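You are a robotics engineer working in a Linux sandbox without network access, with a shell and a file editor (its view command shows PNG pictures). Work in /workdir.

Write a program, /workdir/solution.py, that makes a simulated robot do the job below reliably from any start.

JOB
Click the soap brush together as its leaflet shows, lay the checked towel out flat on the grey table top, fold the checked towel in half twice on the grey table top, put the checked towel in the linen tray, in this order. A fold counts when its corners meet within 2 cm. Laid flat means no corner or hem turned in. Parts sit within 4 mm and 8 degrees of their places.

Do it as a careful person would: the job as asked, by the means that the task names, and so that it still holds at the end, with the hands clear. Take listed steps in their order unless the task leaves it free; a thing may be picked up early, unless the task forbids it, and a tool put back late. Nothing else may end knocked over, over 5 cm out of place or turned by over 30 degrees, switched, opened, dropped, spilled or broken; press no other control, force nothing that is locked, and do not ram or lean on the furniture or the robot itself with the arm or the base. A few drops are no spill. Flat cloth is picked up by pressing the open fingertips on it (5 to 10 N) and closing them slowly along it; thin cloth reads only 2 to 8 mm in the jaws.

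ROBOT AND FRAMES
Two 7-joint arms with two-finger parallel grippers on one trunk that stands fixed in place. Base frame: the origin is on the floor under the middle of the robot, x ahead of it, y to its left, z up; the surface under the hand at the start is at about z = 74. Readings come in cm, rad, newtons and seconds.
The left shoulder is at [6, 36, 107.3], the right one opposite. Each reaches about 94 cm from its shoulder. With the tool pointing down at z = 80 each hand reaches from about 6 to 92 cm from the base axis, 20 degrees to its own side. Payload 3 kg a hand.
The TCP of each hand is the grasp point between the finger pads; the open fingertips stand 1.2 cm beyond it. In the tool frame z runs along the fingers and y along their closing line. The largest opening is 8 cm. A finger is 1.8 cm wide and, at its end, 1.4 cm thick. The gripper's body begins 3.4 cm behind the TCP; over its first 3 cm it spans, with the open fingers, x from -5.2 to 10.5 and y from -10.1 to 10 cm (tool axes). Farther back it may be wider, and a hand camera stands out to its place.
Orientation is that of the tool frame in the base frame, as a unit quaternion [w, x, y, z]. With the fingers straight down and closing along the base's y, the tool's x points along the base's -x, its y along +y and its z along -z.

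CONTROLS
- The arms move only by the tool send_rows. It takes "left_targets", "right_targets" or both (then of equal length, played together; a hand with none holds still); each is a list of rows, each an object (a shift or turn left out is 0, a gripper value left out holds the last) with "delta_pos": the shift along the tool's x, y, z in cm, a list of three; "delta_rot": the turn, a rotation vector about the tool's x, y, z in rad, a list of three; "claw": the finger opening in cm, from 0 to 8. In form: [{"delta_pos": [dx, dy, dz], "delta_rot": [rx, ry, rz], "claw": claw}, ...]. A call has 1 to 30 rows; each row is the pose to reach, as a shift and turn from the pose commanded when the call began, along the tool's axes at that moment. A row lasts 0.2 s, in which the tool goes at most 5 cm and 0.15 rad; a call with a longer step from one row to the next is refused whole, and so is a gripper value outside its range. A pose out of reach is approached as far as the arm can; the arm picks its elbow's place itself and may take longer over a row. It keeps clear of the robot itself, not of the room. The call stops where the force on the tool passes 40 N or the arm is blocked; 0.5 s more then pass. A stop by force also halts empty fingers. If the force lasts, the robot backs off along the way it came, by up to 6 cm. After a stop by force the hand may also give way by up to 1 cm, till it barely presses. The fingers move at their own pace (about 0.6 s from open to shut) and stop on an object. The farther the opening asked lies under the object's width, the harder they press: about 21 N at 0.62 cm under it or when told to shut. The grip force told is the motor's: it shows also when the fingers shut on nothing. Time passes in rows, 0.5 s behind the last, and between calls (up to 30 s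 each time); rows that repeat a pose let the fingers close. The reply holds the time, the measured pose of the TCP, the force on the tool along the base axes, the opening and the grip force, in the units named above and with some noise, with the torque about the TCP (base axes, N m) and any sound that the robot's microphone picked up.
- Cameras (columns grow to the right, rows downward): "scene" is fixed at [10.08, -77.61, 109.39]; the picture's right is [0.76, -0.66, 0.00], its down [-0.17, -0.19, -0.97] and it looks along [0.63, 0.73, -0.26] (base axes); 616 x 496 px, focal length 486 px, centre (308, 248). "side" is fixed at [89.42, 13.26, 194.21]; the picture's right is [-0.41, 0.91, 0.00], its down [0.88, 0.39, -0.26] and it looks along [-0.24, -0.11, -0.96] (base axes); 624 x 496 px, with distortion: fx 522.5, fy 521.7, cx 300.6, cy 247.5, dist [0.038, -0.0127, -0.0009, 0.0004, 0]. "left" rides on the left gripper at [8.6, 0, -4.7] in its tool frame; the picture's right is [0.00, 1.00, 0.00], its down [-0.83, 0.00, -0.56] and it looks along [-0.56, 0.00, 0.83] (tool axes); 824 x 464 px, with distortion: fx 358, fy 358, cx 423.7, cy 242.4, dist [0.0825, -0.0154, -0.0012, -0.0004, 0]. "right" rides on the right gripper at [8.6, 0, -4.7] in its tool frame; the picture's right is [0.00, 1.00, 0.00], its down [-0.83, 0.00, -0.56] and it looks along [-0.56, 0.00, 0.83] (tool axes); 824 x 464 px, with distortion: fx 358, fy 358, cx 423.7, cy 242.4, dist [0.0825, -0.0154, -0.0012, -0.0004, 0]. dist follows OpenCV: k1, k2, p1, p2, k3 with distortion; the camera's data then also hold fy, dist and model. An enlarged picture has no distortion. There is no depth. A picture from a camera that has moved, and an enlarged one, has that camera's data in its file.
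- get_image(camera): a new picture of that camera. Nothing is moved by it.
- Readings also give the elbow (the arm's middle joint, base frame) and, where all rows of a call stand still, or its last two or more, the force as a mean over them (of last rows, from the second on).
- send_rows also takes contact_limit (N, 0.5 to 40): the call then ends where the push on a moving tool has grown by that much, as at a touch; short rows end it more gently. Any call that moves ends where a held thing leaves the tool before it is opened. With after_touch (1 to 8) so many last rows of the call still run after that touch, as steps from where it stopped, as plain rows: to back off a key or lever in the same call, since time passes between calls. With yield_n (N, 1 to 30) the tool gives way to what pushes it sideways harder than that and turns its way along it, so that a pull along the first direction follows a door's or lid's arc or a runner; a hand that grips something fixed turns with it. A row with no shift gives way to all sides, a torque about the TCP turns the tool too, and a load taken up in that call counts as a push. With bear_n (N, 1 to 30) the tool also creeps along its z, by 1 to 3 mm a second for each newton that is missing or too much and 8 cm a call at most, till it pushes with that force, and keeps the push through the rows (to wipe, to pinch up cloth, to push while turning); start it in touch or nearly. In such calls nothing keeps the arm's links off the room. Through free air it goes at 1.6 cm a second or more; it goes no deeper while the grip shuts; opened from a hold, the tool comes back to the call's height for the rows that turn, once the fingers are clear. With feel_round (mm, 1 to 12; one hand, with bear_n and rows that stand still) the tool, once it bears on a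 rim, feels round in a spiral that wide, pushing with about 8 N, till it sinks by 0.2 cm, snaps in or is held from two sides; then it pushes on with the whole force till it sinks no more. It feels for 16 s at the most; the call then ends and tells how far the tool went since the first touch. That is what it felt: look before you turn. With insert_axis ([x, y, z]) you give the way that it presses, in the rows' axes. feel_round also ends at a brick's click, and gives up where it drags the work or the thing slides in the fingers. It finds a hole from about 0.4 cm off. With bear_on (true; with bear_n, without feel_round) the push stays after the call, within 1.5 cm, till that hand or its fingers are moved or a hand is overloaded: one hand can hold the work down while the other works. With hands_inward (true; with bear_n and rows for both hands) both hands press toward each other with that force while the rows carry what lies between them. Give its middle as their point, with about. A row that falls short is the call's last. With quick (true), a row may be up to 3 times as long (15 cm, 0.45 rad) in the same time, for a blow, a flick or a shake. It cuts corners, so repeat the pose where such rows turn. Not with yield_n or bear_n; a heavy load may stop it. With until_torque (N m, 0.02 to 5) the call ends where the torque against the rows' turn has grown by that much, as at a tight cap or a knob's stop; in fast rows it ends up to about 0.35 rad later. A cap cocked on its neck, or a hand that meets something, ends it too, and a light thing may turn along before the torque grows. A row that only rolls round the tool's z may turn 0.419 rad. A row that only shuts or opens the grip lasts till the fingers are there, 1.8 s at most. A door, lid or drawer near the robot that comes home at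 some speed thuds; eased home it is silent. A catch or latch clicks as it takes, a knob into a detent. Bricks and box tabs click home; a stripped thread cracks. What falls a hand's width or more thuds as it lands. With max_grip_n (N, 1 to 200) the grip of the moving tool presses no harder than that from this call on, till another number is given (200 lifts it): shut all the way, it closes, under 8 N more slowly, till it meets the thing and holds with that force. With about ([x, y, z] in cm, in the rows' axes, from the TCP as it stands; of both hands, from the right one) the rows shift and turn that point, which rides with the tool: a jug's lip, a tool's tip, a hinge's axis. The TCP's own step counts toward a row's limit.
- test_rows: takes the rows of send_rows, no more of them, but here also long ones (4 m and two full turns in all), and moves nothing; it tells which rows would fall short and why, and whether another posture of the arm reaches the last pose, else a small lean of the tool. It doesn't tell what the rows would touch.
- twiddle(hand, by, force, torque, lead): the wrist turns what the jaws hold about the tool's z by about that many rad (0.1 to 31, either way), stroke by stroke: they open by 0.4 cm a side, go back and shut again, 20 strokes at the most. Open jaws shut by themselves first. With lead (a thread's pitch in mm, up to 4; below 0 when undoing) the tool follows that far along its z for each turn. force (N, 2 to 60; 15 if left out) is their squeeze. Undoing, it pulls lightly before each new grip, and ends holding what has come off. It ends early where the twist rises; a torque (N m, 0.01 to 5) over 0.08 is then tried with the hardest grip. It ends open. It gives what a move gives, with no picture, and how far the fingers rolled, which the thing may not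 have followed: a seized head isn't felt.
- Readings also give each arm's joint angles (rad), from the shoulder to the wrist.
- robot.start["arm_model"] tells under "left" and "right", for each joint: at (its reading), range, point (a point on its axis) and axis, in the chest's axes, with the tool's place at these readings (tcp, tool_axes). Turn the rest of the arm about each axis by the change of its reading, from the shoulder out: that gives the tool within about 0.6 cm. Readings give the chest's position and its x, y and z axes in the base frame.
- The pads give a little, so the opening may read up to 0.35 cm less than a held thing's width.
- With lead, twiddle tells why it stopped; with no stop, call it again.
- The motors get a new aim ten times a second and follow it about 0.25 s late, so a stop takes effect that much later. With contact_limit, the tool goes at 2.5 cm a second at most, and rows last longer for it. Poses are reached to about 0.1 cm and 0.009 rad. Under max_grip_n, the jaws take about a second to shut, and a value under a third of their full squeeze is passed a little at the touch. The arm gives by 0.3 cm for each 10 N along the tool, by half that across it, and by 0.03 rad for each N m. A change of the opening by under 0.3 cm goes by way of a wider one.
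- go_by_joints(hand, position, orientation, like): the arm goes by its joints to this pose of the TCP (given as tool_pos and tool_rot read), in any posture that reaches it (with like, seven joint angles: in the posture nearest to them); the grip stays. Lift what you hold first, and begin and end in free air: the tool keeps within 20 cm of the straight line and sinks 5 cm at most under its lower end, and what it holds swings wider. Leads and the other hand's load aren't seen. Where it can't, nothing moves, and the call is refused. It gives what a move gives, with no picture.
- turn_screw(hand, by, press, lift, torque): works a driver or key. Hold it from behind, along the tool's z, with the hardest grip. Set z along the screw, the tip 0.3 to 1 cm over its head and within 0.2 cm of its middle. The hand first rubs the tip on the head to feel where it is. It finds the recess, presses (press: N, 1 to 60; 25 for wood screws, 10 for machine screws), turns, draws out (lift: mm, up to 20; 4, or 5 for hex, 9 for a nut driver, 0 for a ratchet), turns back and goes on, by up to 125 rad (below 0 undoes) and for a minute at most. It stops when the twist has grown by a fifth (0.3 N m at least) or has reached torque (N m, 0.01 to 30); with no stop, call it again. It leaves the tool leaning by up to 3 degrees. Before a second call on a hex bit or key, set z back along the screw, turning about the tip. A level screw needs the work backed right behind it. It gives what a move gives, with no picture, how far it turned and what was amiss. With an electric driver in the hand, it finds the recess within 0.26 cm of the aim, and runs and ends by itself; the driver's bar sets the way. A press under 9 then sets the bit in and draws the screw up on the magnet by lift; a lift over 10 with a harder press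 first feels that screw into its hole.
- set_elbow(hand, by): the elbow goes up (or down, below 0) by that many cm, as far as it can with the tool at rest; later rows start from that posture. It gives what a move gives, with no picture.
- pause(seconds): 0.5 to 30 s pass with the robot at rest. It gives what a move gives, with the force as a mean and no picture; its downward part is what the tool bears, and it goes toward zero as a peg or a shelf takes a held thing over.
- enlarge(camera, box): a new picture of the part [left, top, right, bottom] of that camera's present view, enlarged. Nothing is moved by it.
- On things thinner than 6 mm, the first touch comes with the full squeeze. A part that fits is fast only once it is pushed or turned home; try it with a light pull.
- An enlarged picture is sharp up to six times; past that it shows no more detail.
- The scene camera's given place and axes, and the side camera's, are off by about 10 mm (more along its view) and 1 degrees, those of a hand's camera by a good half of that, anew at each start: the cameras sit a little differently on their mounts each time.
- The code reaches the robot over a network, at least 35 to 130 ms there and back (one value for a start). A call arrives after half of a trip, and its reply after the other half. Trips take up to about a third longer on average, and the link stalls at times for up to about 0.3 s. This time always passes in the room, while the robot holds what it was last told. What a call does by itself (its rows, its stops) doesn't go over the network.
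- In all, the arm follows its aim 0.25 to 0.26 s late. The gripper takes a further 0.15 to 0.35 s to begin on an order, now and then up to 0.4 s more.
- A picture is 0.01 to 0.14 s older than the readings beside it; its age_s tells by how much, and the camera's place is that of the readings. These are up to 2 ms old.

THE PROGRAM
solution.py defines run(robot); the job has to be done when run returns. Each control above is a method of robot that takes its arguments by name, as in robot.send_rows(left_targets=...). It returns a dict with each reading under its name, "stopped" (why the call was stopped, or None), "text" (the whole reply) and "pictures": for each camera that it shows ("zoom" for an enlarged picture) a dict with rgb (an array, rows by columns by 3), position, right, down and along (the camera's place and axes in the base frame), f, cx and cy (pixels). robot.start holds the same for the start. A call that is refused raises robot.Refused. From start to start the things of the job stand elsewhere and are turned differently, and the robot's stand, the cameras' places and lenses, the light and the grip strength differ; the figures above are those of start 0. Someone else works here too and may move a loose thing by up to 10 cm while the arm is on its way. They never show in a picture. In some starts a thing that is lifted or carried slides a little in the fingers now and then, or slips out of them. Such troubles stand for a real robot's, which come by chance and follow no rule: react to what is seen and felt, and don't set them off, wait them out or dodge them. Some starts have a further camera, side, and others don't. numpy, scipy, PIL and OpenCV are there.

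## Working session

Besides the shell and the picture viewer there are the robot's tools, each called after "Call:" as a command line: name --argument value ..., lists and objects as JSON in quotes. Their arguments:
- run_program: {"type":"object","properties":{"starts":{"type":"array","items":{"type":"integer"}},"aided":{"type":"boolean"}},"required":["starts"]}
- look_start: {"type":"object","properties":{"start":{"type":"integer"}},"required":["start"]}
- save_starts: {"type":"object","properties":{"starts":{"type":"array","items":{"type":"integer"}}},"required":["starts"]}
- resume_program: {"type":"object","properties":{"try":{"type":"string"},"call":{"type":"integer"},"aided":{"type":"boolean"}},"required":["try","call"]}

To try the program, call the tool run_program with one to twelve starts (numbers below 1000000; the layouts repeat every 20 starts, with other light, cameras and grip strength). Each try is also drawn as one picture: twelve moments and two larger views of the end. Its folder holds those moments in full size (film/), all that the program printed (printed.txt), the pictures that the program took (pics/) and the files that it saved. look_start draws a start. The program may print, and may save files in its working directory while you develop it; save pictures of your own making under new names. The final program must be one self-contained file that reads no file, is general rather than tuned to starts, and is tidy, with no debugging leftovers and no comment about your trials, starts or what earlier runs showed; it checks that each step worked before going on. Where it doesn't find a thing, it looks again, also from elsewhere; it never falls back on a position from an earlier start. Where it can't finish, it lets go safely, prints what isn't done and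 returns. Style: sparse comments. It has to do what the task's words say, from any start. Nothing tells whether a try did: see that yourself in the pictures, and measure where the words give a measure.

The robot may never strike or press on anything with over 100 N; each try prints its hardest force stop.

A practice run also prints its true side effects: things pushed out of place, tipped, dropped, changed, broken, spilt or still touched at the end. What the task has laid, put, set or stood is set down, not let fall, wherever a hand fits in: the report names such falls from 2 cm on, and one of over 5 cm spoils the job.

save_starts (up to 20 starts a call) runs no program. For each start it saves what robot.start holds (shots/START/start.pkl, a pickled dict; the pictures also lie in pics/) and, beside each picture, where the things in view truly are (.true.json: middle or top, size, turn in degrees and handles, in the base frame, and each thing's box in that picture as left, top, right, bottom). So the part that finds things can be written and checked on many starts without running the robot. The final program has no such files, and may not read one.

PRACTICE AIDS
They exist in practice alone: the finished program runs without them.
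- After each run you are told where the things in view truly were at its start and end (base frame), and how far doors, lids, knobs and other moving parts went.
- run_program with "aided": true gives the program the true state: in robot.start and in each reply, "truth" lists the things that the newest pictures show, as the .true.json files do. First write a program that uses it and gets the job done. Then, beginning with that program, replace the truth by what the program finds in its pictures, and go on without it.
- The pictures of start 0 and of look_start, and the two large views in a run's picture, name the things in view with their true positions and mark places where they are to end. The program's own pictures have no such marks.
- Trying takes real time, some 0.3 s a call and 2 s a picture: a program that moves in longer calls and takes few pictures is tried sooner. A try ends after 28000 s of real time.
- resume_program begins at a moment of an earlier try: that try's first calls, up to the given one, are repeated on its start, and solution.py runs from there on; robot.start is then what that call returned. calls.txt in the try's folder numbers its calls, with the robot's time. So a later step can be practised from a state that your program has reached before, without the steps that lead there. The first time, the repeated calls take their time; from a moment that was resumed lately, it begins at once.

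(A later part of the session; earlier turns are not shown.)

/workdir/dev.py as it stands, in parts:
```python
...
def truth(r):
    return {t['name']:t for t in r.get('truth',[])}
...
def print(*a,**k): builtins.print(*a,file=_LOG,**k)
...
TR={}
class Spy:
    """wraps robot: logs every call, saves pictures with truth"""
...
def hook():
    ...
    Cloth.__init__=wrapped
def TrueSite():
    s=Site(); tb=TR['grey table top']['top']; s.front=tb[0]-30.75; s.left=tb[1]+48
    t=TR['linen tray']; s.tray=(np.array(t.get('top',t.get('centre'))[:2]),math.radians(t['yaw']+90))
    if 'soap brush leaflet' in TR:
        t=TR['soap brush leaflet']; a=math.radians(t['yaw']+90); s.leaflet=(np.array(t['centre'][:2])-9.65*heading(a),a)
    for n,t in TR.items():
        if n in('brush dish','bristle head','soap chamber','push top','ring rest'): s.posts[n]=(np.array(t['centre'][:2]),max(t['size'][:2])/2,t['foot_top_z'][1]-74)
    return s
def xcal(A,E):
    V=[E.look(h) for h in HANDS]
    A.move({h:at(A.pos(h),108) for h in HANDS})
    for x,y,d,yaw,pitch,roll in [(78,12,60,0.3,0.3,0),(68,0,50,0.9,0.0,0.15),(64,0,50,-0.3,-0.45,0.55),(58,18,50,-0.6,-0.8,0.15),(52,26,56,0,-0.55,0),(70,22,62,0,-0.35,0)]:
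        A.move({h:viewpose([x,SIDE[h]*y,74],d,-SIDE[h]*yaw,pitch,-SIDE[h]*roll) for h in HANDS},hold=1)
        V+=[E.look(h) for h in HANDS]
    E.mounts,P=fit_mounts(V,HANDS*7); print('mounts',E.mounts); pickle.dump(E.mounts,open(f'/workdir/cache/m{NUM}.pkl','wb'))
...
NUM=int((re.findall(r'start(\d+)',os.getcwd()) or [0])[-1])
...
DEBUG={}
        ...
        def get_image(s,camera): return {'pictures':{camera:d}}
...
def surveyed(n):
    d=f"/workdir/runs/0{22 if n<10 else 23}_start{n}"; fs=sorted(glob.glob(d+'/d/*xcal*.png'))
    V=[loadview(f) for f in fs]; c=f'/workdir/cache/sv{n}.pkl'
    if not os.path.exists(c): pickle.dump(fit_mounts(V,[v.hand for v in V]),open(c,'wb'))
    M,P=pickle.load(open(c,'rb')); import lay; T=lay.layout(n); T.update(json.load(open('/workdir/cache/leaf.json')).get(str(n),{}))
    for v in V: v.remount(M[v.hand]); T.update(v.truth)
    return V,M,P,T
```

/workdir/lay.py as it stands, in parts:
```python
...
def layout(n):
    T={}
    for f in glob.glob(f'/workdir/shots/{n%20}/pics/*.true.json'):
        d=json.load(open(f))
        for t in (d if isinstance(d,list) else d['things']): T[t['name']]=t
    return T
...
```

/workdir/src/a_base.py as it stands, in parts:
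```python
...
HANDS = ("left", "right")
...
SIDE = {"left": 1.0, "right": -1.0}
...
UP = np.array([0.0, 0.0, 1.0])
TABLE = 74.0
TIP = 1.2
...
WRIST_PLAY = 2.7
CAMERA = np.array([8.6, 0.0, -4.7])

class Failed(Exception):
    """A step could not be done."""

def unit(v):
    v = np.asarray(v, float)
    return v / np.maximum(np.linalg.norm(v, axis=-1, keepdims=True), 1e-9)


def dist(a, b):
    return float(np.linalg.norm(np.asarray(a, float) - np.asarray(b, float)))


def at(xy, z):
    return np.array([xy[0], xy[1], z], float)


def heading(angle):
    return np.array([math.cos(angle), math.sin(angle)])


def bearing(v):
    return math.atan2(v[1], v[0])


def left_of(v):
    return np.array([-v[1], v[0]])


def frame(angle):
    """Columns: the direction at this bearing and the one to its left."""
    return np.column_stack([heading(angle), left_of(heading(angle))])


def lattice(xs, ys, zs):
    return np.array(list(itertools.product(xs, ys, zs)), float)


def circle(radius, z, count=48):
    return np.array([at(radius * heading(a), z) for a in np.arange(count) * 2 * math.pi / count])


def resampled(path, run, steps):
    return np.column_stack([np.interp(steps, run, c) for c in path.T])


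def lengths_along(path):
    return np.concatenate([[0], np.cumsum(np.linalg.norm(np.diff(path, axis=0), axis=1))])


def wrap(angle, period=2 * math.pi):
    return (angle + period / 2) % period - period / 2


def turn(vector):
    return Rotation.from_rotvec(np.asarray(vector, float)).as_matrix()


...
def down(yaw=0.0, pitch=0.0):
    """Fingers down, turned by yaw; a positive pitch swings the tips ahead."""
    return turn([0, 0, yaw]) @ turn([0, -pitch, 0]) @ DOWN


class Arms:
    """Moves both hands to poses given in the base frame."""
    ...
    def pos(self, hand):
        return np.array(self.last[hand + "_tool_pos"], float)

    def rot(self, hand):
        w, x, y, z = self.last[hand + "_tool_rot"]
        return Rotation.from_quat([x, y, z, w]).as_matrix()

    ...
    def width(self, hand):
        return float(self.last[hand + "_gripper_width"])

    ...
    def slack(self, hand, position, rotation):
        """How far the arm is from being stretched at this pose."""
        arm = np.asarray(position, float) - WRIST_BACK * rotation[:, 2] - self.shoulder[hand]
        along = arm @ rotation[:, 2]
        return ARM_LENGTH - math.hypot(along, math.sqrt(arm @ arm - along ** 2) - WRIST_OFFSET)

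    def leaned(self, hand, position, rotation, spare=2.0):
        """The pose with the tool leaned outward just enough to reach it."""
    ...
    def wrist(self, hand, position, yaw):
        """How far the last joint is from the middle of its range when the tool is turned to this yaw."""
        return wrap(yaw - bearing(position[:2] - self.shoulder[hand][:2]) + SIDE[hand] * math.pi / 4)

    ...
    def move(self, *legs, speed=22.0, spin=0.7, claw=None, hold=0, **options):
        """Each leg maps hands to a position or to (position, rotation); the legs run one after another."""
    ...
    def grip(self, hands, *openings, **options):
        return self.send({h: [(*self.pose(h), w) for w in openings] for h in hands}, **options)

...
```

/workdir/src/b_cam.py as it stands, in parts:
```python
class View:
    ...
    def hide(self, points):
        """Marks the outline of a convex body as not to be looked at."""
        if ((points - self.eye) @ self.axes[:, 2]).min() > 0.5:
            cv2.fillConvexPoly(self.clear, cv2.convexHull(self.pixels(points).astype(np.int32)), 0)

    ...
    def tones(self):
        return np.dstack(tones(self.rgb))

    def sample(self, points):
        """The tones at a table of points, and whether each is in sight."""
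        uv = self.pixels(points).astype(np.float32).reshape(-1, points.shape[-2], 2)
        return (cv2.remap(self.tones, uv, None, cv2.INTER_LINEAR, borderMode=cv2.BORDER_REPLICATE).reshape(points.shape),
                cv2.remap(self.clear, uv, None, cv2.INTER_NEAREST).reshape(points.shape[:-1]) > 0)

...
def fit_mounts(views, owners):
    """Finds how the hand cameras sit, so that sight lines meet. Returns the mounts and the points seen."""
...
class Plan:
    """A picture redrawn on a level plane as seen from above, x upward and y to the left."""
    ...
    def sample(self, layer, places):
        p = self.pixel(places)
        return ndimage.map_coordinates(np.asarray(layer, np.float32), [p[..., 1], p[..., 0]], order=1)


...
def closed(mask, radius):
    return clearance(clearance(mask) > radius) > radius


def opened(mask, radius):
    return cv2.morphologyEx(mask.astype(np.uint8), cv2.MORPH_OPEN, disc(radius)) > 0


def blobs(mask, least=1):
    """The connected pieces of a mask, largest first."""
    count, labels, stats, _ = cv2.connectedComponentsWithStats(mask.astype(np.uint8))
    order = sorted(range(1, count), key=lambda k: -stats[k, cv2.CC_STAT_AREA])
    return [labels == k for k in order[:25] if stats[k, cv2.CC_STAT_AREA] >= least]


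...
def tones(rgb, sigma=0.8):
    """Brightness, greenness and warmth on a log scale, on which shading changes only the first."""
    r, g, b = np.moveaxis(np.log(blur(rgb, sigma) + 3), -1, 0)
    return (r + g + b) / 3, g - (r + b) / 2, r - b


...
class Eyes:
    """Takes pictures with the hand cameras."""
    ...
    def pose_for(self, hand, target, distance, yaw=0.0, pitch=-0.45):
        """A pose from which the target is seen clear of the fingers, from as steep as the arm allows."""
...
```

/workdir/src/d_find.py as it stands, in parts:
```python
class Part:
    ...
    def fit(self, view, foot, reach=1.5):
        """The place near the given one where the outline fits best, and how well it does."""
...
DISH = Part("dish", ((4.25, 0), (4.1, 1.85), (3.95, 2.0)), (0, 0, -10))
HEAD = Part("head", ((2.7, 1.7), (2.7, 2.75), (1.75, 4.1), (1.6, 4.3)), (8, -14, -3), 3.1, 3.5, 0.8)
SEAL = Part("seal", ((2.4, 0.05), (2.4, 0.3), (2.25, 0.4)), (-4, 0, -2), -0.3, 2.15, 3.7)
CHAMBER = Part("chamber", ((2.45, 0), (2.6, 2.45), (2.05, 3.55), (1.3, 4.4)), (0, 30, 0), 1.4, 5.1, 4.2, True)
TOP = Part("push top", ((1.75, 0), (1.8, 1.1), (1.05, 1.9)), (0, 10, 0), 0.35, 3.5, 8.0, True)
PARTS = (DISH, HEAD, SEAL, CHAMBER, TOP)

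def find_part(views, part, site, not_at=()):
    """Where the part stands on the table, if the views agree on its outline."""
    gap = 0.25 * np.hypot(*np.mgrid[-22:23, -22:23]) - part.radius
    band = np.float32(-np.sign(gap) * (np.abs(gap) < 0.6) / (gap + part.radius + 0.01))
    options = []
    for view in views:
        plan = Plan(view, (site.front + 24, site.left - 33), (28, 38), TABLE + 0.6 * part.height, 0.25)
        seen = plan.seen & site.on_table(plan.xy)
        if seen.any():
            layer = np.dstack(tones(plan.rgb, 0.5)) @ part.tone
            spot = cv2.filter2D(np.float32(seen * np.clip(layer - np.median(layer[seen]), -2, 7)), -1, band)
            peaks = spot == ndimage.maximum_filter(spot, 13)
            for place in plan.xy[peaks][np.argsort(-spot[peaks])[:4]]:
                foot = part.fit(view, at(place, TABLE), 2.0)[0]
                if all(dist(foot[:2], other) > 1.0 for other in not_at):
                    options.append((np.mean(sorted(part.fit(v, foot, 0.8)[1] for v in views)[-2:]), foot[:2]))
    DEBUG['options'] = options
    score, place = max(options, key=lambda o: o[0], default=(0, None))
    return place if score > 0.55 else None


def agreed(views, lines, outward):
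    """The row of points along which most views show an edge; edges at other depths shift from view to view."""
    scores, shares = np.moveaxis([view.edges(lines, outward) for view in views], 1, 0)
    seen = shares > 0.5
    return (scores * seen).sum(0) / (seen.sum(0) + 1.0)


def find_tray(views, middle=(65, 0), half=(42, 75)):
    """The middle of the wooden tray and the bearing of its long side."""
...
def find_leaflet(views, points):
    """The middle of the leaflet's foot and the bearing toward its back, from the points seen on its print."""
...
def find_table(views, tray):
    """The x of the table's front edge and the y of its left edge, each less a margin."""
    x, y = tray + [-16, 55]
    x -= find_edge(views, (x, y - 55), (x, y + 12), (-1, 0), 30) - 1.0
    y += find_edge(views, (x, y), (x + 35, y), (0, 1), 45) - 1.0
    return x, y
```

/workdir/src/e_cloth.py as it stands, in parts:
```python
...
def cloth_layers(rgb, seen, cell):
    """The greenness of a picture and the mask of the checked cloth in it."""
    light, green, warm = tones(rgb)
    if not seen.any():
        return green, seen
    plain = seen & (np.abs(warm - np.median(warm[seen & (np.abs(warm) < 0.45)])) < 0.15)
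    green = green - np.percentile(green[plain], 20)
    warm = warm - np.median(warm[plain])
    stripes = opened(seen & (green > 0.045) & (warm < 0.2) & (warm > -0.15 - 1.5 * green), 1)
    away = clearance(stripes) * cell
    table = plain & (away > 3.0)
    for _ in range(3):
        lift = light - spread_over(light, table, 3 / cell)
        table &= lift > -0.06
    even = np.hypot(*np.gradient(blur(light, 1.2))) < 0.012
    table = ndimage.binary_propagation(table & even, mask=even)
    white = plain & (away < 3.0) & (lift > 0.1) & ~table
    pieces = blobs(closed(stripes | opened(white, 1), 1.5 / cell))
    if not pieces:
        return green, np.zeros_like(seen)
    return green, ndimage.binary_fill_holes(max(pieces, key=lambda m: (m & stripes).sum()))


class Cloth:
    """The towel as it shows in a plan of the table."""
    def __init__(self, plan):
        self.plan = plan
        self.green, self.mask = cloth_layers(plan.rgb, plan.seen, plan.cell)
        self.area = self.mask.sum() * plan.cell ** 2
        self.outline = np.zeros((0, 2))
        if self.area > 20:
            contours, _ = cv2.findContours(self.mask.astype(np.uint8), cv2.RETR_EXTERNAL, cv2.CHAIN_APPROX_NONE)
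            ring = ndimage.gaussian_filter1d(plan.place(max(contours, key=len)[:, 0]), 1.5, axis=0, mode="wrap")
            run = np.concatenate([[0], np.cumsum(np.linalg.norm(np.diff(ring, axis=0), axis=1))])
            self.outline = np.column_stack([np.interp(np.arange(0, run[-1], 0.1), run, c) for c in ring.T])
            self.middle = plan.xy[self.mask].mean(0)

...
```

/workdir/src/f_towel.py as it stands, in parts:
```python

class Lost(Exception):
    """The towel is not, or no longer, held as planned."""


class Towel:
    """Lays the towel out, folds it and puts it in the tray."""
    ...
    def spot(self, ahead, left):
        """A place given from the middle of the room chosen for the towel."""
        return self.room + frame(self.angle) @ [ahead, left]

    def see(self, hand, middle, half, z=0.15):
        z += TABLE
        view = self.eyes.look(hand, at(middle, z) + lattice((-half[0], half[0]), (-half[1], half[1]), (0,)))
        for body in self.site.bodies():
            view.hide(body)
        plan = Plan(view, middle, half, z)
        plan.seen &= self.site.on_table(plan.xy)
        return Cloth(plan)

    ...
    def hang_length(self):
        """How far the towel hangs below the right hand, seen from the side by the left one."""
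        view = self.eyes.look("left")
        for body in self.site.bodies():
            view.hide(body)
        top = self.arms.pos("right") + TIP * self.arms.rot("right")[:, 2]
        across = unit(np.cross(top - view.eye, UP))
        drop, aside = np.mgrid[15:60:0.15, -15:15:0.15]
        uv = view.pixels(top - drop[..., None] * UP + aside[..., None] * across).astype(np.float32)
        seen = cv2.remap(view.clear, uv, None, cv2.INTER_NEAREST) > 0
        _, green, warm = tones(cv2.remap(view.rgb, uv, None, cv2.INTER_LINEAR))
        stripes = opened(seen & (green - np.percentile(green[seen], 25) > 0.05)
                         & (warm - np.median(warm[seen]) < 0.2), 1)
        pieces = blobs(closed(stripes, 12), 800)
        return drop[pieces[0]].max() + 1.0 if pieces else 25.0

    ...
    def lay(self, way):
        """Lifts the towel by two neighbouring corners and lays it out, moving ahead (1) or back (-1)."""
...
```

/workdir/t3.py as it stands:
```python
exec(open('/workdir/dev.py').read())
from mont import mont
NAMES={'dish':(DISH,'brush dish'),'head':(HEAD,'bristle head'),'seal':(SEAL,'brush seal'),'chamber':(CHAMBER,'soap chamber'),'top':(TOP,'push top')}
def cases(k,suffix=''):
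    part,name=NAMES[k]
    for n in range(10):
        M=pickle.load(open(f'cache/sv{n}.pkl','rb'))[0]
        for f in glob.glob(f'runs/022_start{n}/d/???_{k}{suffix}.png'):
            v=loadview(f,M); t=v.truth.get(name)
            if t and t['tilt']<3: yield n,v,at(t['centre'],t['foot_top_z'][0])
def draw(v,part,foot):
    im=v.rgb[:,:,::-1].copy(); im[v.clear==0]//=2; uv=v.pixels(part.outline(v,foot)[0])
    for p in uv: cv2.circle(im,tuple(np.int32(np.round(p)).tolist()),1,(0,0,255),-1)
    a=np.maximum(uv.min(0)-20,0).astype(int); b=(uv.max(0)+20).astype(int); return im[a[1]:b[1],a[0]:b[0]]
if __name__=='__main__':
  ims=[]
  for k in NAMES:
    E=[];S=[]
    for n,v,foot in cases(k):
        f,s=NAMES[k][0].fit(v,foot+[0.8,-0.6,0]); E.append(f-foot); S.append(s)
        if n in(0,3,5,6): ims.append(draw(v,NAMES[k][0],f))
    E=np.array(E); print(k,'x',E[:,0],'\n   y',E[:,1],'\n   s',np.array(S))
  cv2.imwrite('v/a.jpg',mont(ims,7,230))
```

```bash
cd /workdir && cat > src/c_site.py <<'E'


TRAY_HALF, TRAY_RIM, TRAY_FLOOR = np.array([15.25, 11.25]), 2.8, 0.6
REST_HALF, REST_HEIGHT = np.array([3.7, 2.2]), 0.7
LEAFLET_HALF, LEAFLET_HEIGHT, LEAFLET_LEAN = 21.0, 26.5, math.radians(30)
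HAND_BODY = np.vstack([lattice((-3.2, 0, 3.2), np.linspace(-10.1, 10.1, 7), (-3.4, -10)),
                       lattice((-5.2,), (-4, 0, 4), (-4, -9)),
                       lattice((7, 10.5), (-1.6, 1.6), (-3.4, -8)),
                       lattice((-5, 5), (-5, 5), (-15, -22))])


def box_gap(excess):
    """The distance from a box, given how far a point lies beyond each pair of its faces."""
    return np.linalg.norm(np.maximum(excess, 0), axis=-1) + np.minimum(excess.max(-1), 0)


class Site:
    """The table and what stands on it. Boxes are (middle, bearing), posts are (middle, radius, height)."""

    def __init__(self, front, left, tray, leaflet):
        self.front, self.left, self.tray, self.leaflet = front, left, tray, leaflet
        self.rest = None
        self.posts = {}

    def on_table(self, xy):
        return (xy[..., 0] > self.front - 0.6) & (xy[..., 1] < self.left + 0.6)

    def gaps(self, points, but=()):
        """Each point's distance from the nearest thing on the table."""
        xy, height = points[..., :2], points[..., 2:] - TABLE
        excess = [np.concatenate([np.linalg.norm(xy - place, axis=-1, keepdims=True) - radius, height - top], -1)
                  for name, (place, radius, top) in self.posts.items() if name not in but]
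        for name, box, half, top in (("tray", self.tray, TRAY_HALF, TRAY_RIM), ("rest", self.rest, REST_HALF, REST_HEIGHT)):
            if box and name not in but:
                excess.append(np.concatenate([np.abs((xy - box[0]) @ frame(box[1])) - half, height - top], -1))
        local = (xy - self.leaflet[0]) @ frame(self.leaflet[1])
        face = height * math.sin(LEAFLET_LEAN) - local[..., :1] * math.cos(LEAFLET_LEAN)
        excess.append(np.concatenate([face, np.abs(local[..., 1:]) - LEAFLET_HALF, height - LEAFLET_HEIGHT], -1))
        return np.min([box_gap(e) for e in excess], axis=0)

    def room_for(self, position, rotation, opening, but=()):
        """The hand's distance from the things on the table, and that of its body from the table."""
        fingers = np.vstack([lattice((-0.9, 0.9), (-opening / 2 - 1.4, 0, opening / 2 + 1.4), (TIP,)),
                             lattice((-1, 1), (-opening / 2 - 2.8, opening / 2 + 2.8), (-2,))])
        body = HAND_BODY @ rotation.T + position
        return min(self.gaps(np.vstack([body, fingers @ rotation.T + position]), but).min(), body[:, 2].min() - TABLE)

    def screen(self, view):
        """Hides the leaflet and the posts in a view."""
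        for place, radius, top in self.posts.values():
            view.hide(at(place, TABLE) + np.vstack([circle(radius + 0.6, 0), circle(min(radius, 2.7) + 0.6, top)]))
        back = LEAFLET_HEIGHT * math.tan(LEAFLET_LEAN)
        view.hide(np.array([at(self.leaflet[0] + frame(self.leaflet[1]) @ [x, side * (LEAFLET_HALF + 0.7)], TABLE + z)
                            for x, z in ((-0.5, 0), (20, 0), (back - 0.5, LEAFLET_HEIGHT + 0.7)) for side in (-1, 1)]))
        return view
E
python3 - <<'E'
s=open('src/f_towel.py').read()
s=s.replace('''        view = self.eyes.look(hand, at(middle, z) + lattice((-half[0], half[0]), (-half[1], half[1]), (0,)))
        for body in self.site.bodies():
            view.hide(body)
        plan = Plan(view,''','''        view = self.eyes.look(hand, at(middle, z) + lattice((-half[0], half[0]), (-half[1], half[1]), (0,)))
        plan = Plan(self.site.screen(view),''')
s=s.replace('''        view = self.eyes.look("left")
        for body in self.site.bodies():
            view.hide(body)
''','''        view = self.site.screen(self.eyes.look("left"))
''')
open('src/f_towel.py','w').write(s)
s=open('src/e_cloth.py').read()
s=s.replace('"""The greenness of a picture and the mask of the checked cloth in it."""','"""The masks of the green stripes in a picture and of the whole checked cloth."""')
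s=s.replace("return green, seen","return seen, seen").replace("return green, np","return stripes, np").replace("return green, nd","return stripes, nd").replace("self.green, self.mask","self.stripes, self.mask")
s=s.replace('''            run = np.concatenate([[0], np.cumsum(np.linalg.norm(np.diff(ring, axis=0), axis=1))])
            self.outline = np.column_stack([np.interp(np.arange(0, run[-1], 0.1), run, c) for c in ring.T])
''','''            run = lengths_along(ring)
            self.outline = resampled(ring, run, np.arange(0, run[-1], 0.1))
''')
open('src/e_cloth.py','w').write(s)
s=open('dev.py').read()
i=s.index("def TrueSite"); j=s.index("def xcal")
s=s[:i]+'''def TrueSite():
    tb=TR['grey table top']['top']; t=TR['linen tray']; tray=(np.array(t.get('top',t.get('centre'))[:2]),math.radians(t['yaw']+90))
    t=TR['soap brush leaflet']; a=math.radians(t['yaw']+90)
    s=Site(tb[0]-30.75,tb[1]+48,tray,(np.array(t['centre'][:2])-9.9*heading(a),a))
    t=TR['ring rest']; s.rest=(np.array(t['centre'][:2]),math.radians(t['yaw']+90))
    for n,t in TR.items():
        if n in('brush dish','bristle head','soap chamber','push top'): s.posts[n]=(np.array(t['centre'][:2]),max(t['size'][:2])/2,t['foot_top_z'][1]-74)
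    return s
'''+s[j:]
open('dev.py','w').write(s)
s=open('src/d_find.py').read()
s=s.replace("def find_part(views, part, site, not_at=()):","def find_part(views, part, site):")
s=s.replace('''            peaks = spot == ndimage.maximum_filter(spot, 13)
            for place in plan.xy[peaks][np.argsort(-spot[peaks])[:4]]:
                foot = part.fit(view, at(place, TABLE), 2.0)[0]
                if all(dist(foot[:2], other) > 1.0 for other in not_at):
                    options.append((np.mean(sorted(part.fit(v, foot, 0.8)[1] for v in views)[-2:]), foot[:2]))
''','''            peaks = spot == ndimage.maximum_filter(spot, 13)
            feet = [at(place, TABLE) for place in plan.xy[peaks][np.argsort(-spot[peaks])[:20]]]
            for foot in [f for f in feet if site.gaps(f) > 0][:4]:
                foot = part.fit(view, foot, 2.0)[0]
                options.append((np.mean(sorted(part.fit(v, foot, 0.8)[1] for v in views)[-2:]), foot[:2]))
''').replace("score > 0.55","score > 0.6")
s=s.replace('''def agreed''','''def find_rest(view, place):
    """The middle and the bearing of the brown rest, if the seal at this place lies on it."""
    plan = Plan(view, place, (6, 6), TABLE + 0.3, 0.05)
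    warm = tones(plan.rgb, 1.5)[2]
    brown = opened(plan.seen & (warm > np.median(warm[plan.seen]) + 0.4), 3)
    if brown.sum() * plan.cell ** 2 < 12:
        return None
    pieces = blobs(closed(brown, 10))
    box = cv2.boxPoints(cv2.minAreaRect(plan.xy[pieces[0]].astype(np.float32))).astype(float)
    angle = wrap(bearing(max(box[1] - box[0], box[2] - box[1], key=np.linalg.norm)), math.pi)
    return (box.mean(0), angle) if dist(box.mean(0), place) < 2.0 else None


def agreed''')
s+='''

def survey(arms, eyes):
    """Looks over the table with both hands, aligns their cameras and finds what is to stay in place."""
    views = [eyes.look(h) for h in HANDS]
    arms.move({h: at(arms.pos(h), TABLE + 34) for h in HANDS})
    for x, y, distance, yaw, pitch, roll in ((78, 12, 60, 0.3, 0.3, 0), (68, 0, 50, 0.9, 0, 0.15),
                                             (64, 0, 50, -0.3, -0.45, 0.55), (58, 18, 50, -0.6, -0.8, 0.15),
                                             (52, 26, 56, 0, -0.55, 0), (70, 22, 62, 0, -0.35, 0)):
        poses = {}
        for hand in HANDS:
            rotation = turn([-SIDE[hand] * roll, 0, 0]) @ down(-SIDE[hand] * yaw, pitch)
            poses[hand] = (at((x, SIDE[hand] * y), TABLE) - rotation @ (CAMERA + distance * CAMERA_AXIS), rotation)
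        arms.move(poses, hold=1)
        views += [eyes.look(h) for h in HANDS]
    eyes.mounts, points = fit_mounts(views, HANDS * (len(views) // 2))
    tray = find_tray(views[-4:]) or find_tray(views)
    leaflet = find_leaflet(views, points)
    if not tray or not leaflet:
        raise Failed("the tray or the leaflet shows in none of the views")
    return Site(*find_table(views, tray[0]), tray, leaflet), views[-6::2]
'''
open('src/d_find.py','w').write(s)
s=open('src/a_base.py').read()
s=s.replace("CAMERA = np.array([8.6, 0.0, -4.7])","CAMERA, CAMERA_AXIS = np.array([8.6, 0.0, -4.7]), np.array([-0.563, 0.0, 0.826])")
s=s.replace('''def unit(v)''','''class Lost(Exception):
    """A thing is not where it was seen, or not held as planned; the step can be tried again."""


def unit(v)''')
open('src/a_base.py','w').write(s)
s=open('src/f_towel.py').read()
s=s.replace('''class Lost(Exception):
    """The towel is not, or no longer, held as planned."""


''','')
open('src/g_towel.py','w').write(s)
E
rm src/f_towel.py
cat > src/f_brush.py <<'E'


class Brush:
    """Clicks the brush together in its dish, with the left hand."""

    HAND = "left"
    YAWS = np.arange(-1.6, 1.61, 0.2)

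    def __init__(self, arms, eyes, site):
        self.arms, self.eyes, self.site = arms, eyes, site
        self.stack = [DISH]
        self.yaw = self.pitch = 0.0

    def top(self):
        return max(part.seat + part.height for part in self.stack)

    def note(self, part, place):
        self.site.posts[part] = (place[:2], part.radius, self.top() if part is DISH else part.height)

    def take_stock(self, views):
        """Notes where the dish, the loose parts and the heap of cloth lie."""
        site = self.site
        site.posts = {}
        for part in (DISH, CHAMBER, TOP, SEAL, HEAD):
            views = [site.screen(view) for view in views]
            if part is HEAD:
                cloth = Cloth(Plan(views[-1], (site.front + 22, site.left - 50), (22, 30), TABLE + 1, 0.15))
                places = cloth.plan.xy[::16, ::16][closed(cloth.stripes & cloth.mask, 18)[::16, ::16]]
                site.posts.update({("cloth", k): (place, 1.8, 3.0) for k, place in enumerate(places)})
            place = None if part in self.stack[1:] else find_part(views, part, site)
            if place is not None:
                self.note(part, place)

    def place_of(self, part):
        """Where the part lies; if that isn't known, looks over the table from several sides."""
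        for shift in (0, -14, 8):
            if part in self.site.posts:
                break
            views = []
            self.arms.go(self.HAND, self.arms.leaned(self.HAND, self.arms.pos(self.HAND) + [-4, 0, 12], down()), claw=8)
            for left, yaw in ((-16, 0.5), (-34, -0.5)):
                middle = at((self.site.front + 20, self.site.left + left + shift), TABLE)
                self.arms.go(self.HAND, self.eyes.pose_for(self.HAND, middle, 46, yaw + shift / 30), hold=1)
                views.append(self.eyes.look(self.HAND))
            self.take_stock(views)
        if part not in self.site.posts:
            raise Failed(f"the {part.name} does not stand on the table")
        return self.site.posts[part][0]

    def pose(self, place, height, yaw=None):
        """The pose with the fingertips at this height over the table."""
        rotation = down(self.yaw if yaw is None else yaw, self.pitch)
        return at(place, TABLE + height + 0.6 * abs(math.sin(self.pitch))) - TIP * rotation[:, 2], rotation

    def go(self, *stops, **options):
        return self.arms.go(self.HAND, *(self.pose(*stop) for stop in stops), **options)

    def tips(self):
        position, rotation = self.arms.pose(self.HAND)
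        return position + TIP * rotation[:, 2] - (TABLE + 0.6 * abs(math.sin(self.pitch))) * UP

    def choose(self, *grips):
        """Sets the least pitch that reaches every grip (place, height, opening, yaws, things meant); gives their yaws."""
        for self.pitch in np.arange(0, 0.7, 0.04):
            options = [[(min(self.site.room_for(*self.pose(place, height, yaw), opening, meant), 1.5) - 0.3 * abs(yaw), yaw)
                        for yaw in yaws if self.arms.slack(self.HAND, *self.pose(place, height, yaw)) > 1.2
                        and abs(self.arms.wrist(self.HAND, place, yaw)) < WRIST_PLAY]
                       for place, height, opening, yaws, meant in grips]
            if all(options):
                return [max(o)[1] for o in options]
        raise Failed("a part of the brush is out of reach")

    def hover(self, place, height, yaw, **options):
        """Goes over everything else to a place."""
        arms, now = self.arms, self.tips()
        line = np.linspace(at(now, TABLE), at(place, TABLE), 12)
        passed = [top for middle, radius, top in self.site.posts.values()
                  if np.linalg.norm(line[:, :2] - middle, axis=1).min() < radius + 7]
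        over = max(height, max(passed, default=0) + 2.0)
        up = arms.leaned(self.HAND, arms.pos(self.HAND) + max(0, over - now[2]) * UP, arms.rot(self.HAND), 0.5)
        self.yaw = yaw
        return arms.go(self.HAND, up, self.pose(place, over), self.pose(place, height), hold=1, **options)

    def look(self, place, height):
        return self.eyes.look(self.HAND, at(place, TABLE) + lattice((-6, 6), (-6, 6), (0, height)))

    def sight(self, view, part, place, lift):
        """The exact place of a part that was expected here."""
        foot, score = part.fit(view, at(place, TABLE + lift))
        DEBUG_PRINT("sight", part.name, foot[:2], foot[:2] - place, round(score, 2))
        if score < 0.55:
            self.site.posts.pop(DISH if part in self.stack else part, None)
            raise Lost(f"the {part.name} is not where it was")
        return foot[:2]

    def sight_stack(self, view):
        part = [p for p in self.stack if p is not SEAL][-1]
        place = self.sight(view, part, self.site.posts[DISH][0], part.seat)
        self.note(DISH, place)
        return place

    def holds(self, part):
        return abs(self.arms.width(self.HAND) - part.width) < 0.5

    def fetch(self, part):
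        """Closes the fingers on a loose part; returns where they did, and the yaw for putting it on."""
        self.place_of(DISH)
        place, opening = self.place_of(part), min(8.0, 2 * part.radius + 2.2)
        put = (self.place_of(DISH), part.seat + part.grip, opening, self.YAWS, (DISH, part))
        yaw, put_yaw = self.choose((place, max(part.grip, 0), opening, self.YAWS, (part, "rest")), put)
        for _ in range(3):
            self.hover(place, part.height + 5, yaw, claw=opening)
            view, pitch = self.look(place, part.height), self.pitch
            rest = find_rest(view, place) if part is SEAL else None
            self.site.rest = rest or self.site.rest
            lift = REST_HEIGHT if rest else 0.0
            place = self.sight(view, part, place, lift)
            self.note(part, place)
            yaw, put_yaw = self.choose((place, max(lift + part.grip, 0), opening, [rest[1]] if rest else self.YAWS, (part,)), put)
            if abs(yaw - self.yaw) < 0.7 and abs(pitch - self.pitch) < 0.1:
                break
        self.yaw = yaw
        self.go((place, lift + part.height + 0.8))
        self.go((place, lift + part.grip), contact_limit=4)
        height = self.tips()[2]
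        foot, score = part.fit(self.look(place, part.height), at(place, TABLE + lift))
        DEBUG_PRINT("before grip", part.name, foot[:2] - place, round(score, 2), height)
        if score > 0.4 and dist(foot[:2], place) < 0.7 and height < max(lift + part.grip, 0) + 0.35:
            self.arms.grip([self.HAND], 0, max_grip_n=200)
            if self.holds(part):
                return (self.tips()[:2], height, yaw), put_yaw
        self.arms.grip([self.HAND], opening)
        raise Lost(f"the {part.name} was missed")

    def put_on(self, part, home, yaw):
        """Carries the held part over the stack and lowers it till it sits."""
        arms = self.arms
        offset = frame(self.yaw).T @ (self.site.posts.pop(part)[0] - home[0])
        place = self.site.posts[DISH][0]
        self.hover(place, max(self.top() + 5, part.grip + 6.2), yaw, speed=15)
        if not self.holds(part):
            raise Lost(f"the {part.name} slipped out")
        view = self.look(place, self.top())
        view.hide(part.points * [1.1, 1.1, 1] + at(self.tips(), TABLE + self.tips()[2] - part.grip - 0.5))
        aim = self.sight_stack(view) - frame(yaw) @ offset
        self.go((aim, self.top() + max(part.grip, 0) + 1.8), speed=10)
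        arms.heard = ""
        self.go((aim, part.seat + part.grip - 0.5), speed=2, contact_limit=3)
        DEBUG_PRINT("touch", part.name, self.tips() - at(aim, part.seat + part.grip), arms.heard)
        if not self.holds(part):
            raise Lost(f"the {part.name} slipped out")
        if part.clicks and "snap" not in arms.heard:
            arms.grip([self.HAND], *[None] * 5, bear_n=16, feel_round=4)
            DEBUG_PRINT("felt", part.name, self.tips() - at(aim, part.seat + part.grip), arms.heard)
            if "snap" not in arms.heard:
                raise Lost(f"the {part.name} did not click")
        if part is SEAL:
            self.go((aim, self.tips()[2] + 0.15))
            arms.grip([self.HAND], 3.0, 3.6, 4.2, 4.9)
            self.go((aim, part.seat + 0.4), contact_limit=3)
        arms.grip([self.HAND], min(8.0, 2 * part.radius + 1.5))

    def put_back(self, part, home):
        place, height, yaw = home
        self.hover(place, max(self.top() + 2, 6.2) + part.grip, yaw, speed=15)
        self.go((place, height + 2))
        self.go((place, height - 0.3), contact_limit=3)
        self.note(part, place)

    def work_seal_down(self):
        """Presses the seal down round the boss; where it hangs on the boss's edge, wipes it off with one finger."""
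        boss = HEAD.seat + HEAD.height
        for swing in (0, -1.2, 0.6, -0.6, 1.2, 0):
            place = self.site.posts[DISH][0]
            yaw, = self.choose((place, SEAL.seat, 4.0, swing * np.linspace(0.5, 1, 2), (DISH,)))
            self.hover(place, boss + 5, yaw, claw=3.95)
            view = self.look(place, boss)
            place = self.sight_stack(view)
            ring = np.vstack([circle(2.15, z) for z in (SEAL.seat + 0.3, boss - 0.5, boss + 0.2)]) + at(place, TABLE)
            light = view.sample(ring)[0][:, 0]
            DEBUG_PRINT("dark", np.mean((light < light.max() - 1.2).reshape(3, -1), 1))
            self.go((place, boss + 1.2), speed=10)
            self.go((place, SEAL.seat - 0.3), speed=2, contact_limit=4)
            DEBUG_PRINT("tamp", self.tips() - at(place, SEAL.seat))
            if self.tips()[2] < SEAL.seat + SEAL.height + 0.2:
                return
            middle = place + 4.7 * left_of(heading(yaw))
            self.go((place, boss + 1.5), (middle, boss + 1.5), claw=8, speed=8, hold=2)
            self.go((middle, boss + 0.15), contact_limit=3)
            height = self.tips()[2]
            self.go(*((middle + min(1.0, a / 3) * heading(a), height) for a in np.arange(1, 10, 0.6)), (middle, height), speed=4)

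    def mount(self, part):
        for _ in range(8):
            home = None
            try:
                home, yaw = self.fetch(part)
                self.put_on(part, home, yaw)
                home = None
                if part is SEAL:
                    self.work_seal_down()
            except Lost as e:
                DEBUG_PRINT("LOST", e)
                if home and self.holds(part):
                    self.put_back(part, home)
                self.arms.grip([self.HAND], min(8.0, 2 * part.radius + 1.5))
                if not home:
                    continue
            if self.sits(part):
                self.stack.append(part)
                self.site.posts.pop(part, None)
                self.note(DISH, self.site.posts[DISH][0])
                return
        raise Failed(f"the {part.name} could not be put on")

    def sits(self, part):
        """Whether the part shows in its place on the stack."""
        place, top = self.place_of(DISH), max(self.top(), part.seat + part.height)
        yaw, = self.choose((place, top, 8.0, self.YAWS, (DISH,)))
        self.hover(place, top + 5, yaw, claw=8)
        view = self.look(place, top)
        if part is SEAL:
            foot = HEAD.fit(view, at(place, TABLE + HEAD.seat))[0]
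            ring = circle(2.17, SEAL.seat + 0.3)
            ring = ring[ring @ unit((view.eye - foot) * [1, 1, 0]) > -0.3] + at(foot, TABLE)
            white = view.sample(circle(1.45, HEAD.height) + foot)[0][:, 0]
            DEBUG_PRINT("sits seal", white.max(), white.min(), view.sample(ring)[0][:, 0].max())
            return white.min() > white.max() - 0.6 and view.sample(ring)[0][:, 0].max() < white.max() - 0.9
        foot, score = part.fit(view, at(place, TABLE + part.seat))
        DEBUG_PRINT("sits", part.name, foot[:2] - place, score)
        return score > 0.55 and dist(foot[:2], place) < 0.6

    def assemble(self, views):
        self.take_stock(views)
        self.arms.go("right", (np.array([38, -46, TABLE + 36]), down()))
        for part in PARTS[1:]:
            self.mount(part)
E
cat >> dev.py <<'E'
def DEBUG_PRINT(*a): print('   >',*(round(float(v),2) if isinstance(v,(float,np.floating)) else v for v in a))
def brush_truth(R):
    for c in('left','scene'): R.get_image(camera=c)
    d=np.array(TR['brush dish']['centre']); ok=True; out=[]
    for n,z in(('bristle head',76.95),('brush seal',77.9),('soap chamber',80.4),('push top',82.95)):
        e=np.array(TR[n]['centre'])-at(d,z); ok&=np.linalg.norm(e)<0.33 and min(TR[n]['tilt'],180-TR[n]['tilt'])<5; out.append(f"{e.round(2).tolist()}/{TR[n]['tilt']}")
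    print('RES brush',ok,d,*out)
def begin(robot):
    import lay
    TR.update(lay.layout(NUM)); hook(); R=Spy(robot); A=Arms(R); E=Eyes(R,A); S,V=survey(A,E)
    pickle.dump(E.mounts,open(f'/workdir/cache/m{NUM}.pkl','wb')); return R,A,E,S,V
E
cat > solution.py <<'E'
exec(open('/workdir/dev.py').read())
@guarded
def run(robot):
    SHOW.clear(); R,A,E,S,V=begin(robot); B=Brush(A,E,S)
    try: B.assemble(V)
    finally: brush_truth(R)
E
cat > t5.py <<'E'
exec(open('/workdir/t3.py').read().split("if __name__")[0])
for n in range(20):
    V,M,P,T=surveyed(n); TR.clear(); TR.update(T); S=TrueSite(); S.rest=None; t=time.time(); B=Brush(None,None,S); B.take_stock(V[-6::2]); o=DEBUG['options']; c=T['bristle head']['centre'][:2]
    print(n,f'{time.time()-t:.1f}',len(S.posts),[round(dist(S.posts[p][0],T[name]['centre'][:2]),1) if p in S.posts else None for p,name in NAMES.values()],f"{max([s for s,q in o if dist(q,c)<1.5],default=0):.2f}/{max([s for s,q in o if dist(q,c)>1.5]):.2f}",end=' | ')
for n,v,foot in cases('seal'): r=find_rest(v,foot[:2]); print(r[0]-foot[:2],round(math.degrees(r[1])-90-v.truth['brush seal']['yaw']),end=' ')
E
python3 t5.py
```

```text
0 1.1 62 [0.1, 0.2, 0.3, 0.2, 0.1] 0.82/0.34 | Traceback (most recent call last):
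  File "/workdir/t5.py", line 4, in <module>
    print(n,f'{time.time()-t:.1f}',len(S.posts),[round(dist(S.posts[p][0],T[name]['centre'][:2]),1) if p in S.posts else None for p,name in NAMES.values()],f"{max([s for s,q in o if dist(q,c)<1.5],default=0):.2f}/{max([s for s,q in o if dist(q,c)>1.5]):.2f}",end=' | ')
                                                                                                                                                                                                                      ~~~^^^^^^^^^^^^^^^^^^^^^^^^^^^^^^^^^^^
ValueError: max() iterable argument is empty
```

```bash
cd /workdir && sed -i 's/dist(q,c)>1.5\])/dist(q,c)>1.5],default=0)/' t5.py && python3 t5.py && python3 - <<'E'
s=open('src/f_brush.py').read()
s=s.replace('''                home = None
                if part is SEAL:
                    self.work''','''                if part is SEAL:
                    self.work''')
open('src/f_brush.py','w').write(s)
E
```

```text
0 1.0 62 [0.1, 0.2, 0.3, 0.2, 0.1] 0.82/0.34 | 1 0.9 67 [0.2, 0.1, 0.4, 0.1, 0.0] 0.82/0.00 | 2 1.0 72 [0.2, 0.3, 0.4, 0.1, 0.2] 0.84/0.24 | 3 1.1 59 [0.2, 0.2, 0.4, 0.2, 0.2] 0.80/0.47 | 4 1.1 76 [0.1, 0.2, 0.3, 0.1, 0.1] 0.82/0.43 | 5 1.0 72 [0.1, 0.2, 0.2, 0.2, 0.2] 0.83/0.26 | 6 1.1 67 [0.2, 0.2, 0.4, 0.1, 0.1] 0.84/0.50 | 7 1.1 65 [0.1, 0.0, 0.3, 0.1, 0.1] 0.85/0.37 | 8 1.1 64 [0.1, 0.1, 0.3, 0.0, 0.1] 0.81/0.45 | 9 1.1 68 [0.1, 0.1, 0.4, 0.2, 0.1] 0.82/0.27 | 10 1.1 67 [0.1, 0.1, 0.4, 0.0, 0.1] 0.87/0.38 | 11 1.0 65 [0.1, 0.1, 0.3, 0.1, 0.0] 0.82/0.33 | 12 1.1 67 [0.2, 0.1, 0.3, 0.1, 0.1] 0.81/0.53 | 13 1.0 66 [0.1, 0.1, 0.3, 0.0, 0.1] 0.82/0.21 | 14 1.1 63 [0.2, 0.1, 0.4, 0.2, 0.1] 0.85/0.31 | 15 1.1 71 [0.2, 0.0, 0.2, 0.3, 0.0] 0.81/0.51 | 16 1.1 60 [0.2, 0.2, 0.4, 0.2, 0.2] 0.83/0.45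 | 17 1.1 61 [0.2, 0.1, 0.3, 0.1, 0.1] 0.83/0.31 | 18 1.0 65 [0.2, 0.1, 0.4, 0.1, 0.1] 0.83/0.34 | 19 1.1 65 [0.1, 0.0, 0.3, 0.1, 0.1] 0.82/0.36 | [-0.2   0.14] 0 [-0.02 -0.  ] 0 [-0.09 -0.14] 0 [-0.17  0.13] 0 [-0.15 -0.18] 0 [-0.13 -0.11] 0 [-0.03 -0.02] 0 [-0.1  -0.07] 0 [-0.27 -0.1 ] 0 [-0.1   0.01] 0 
```

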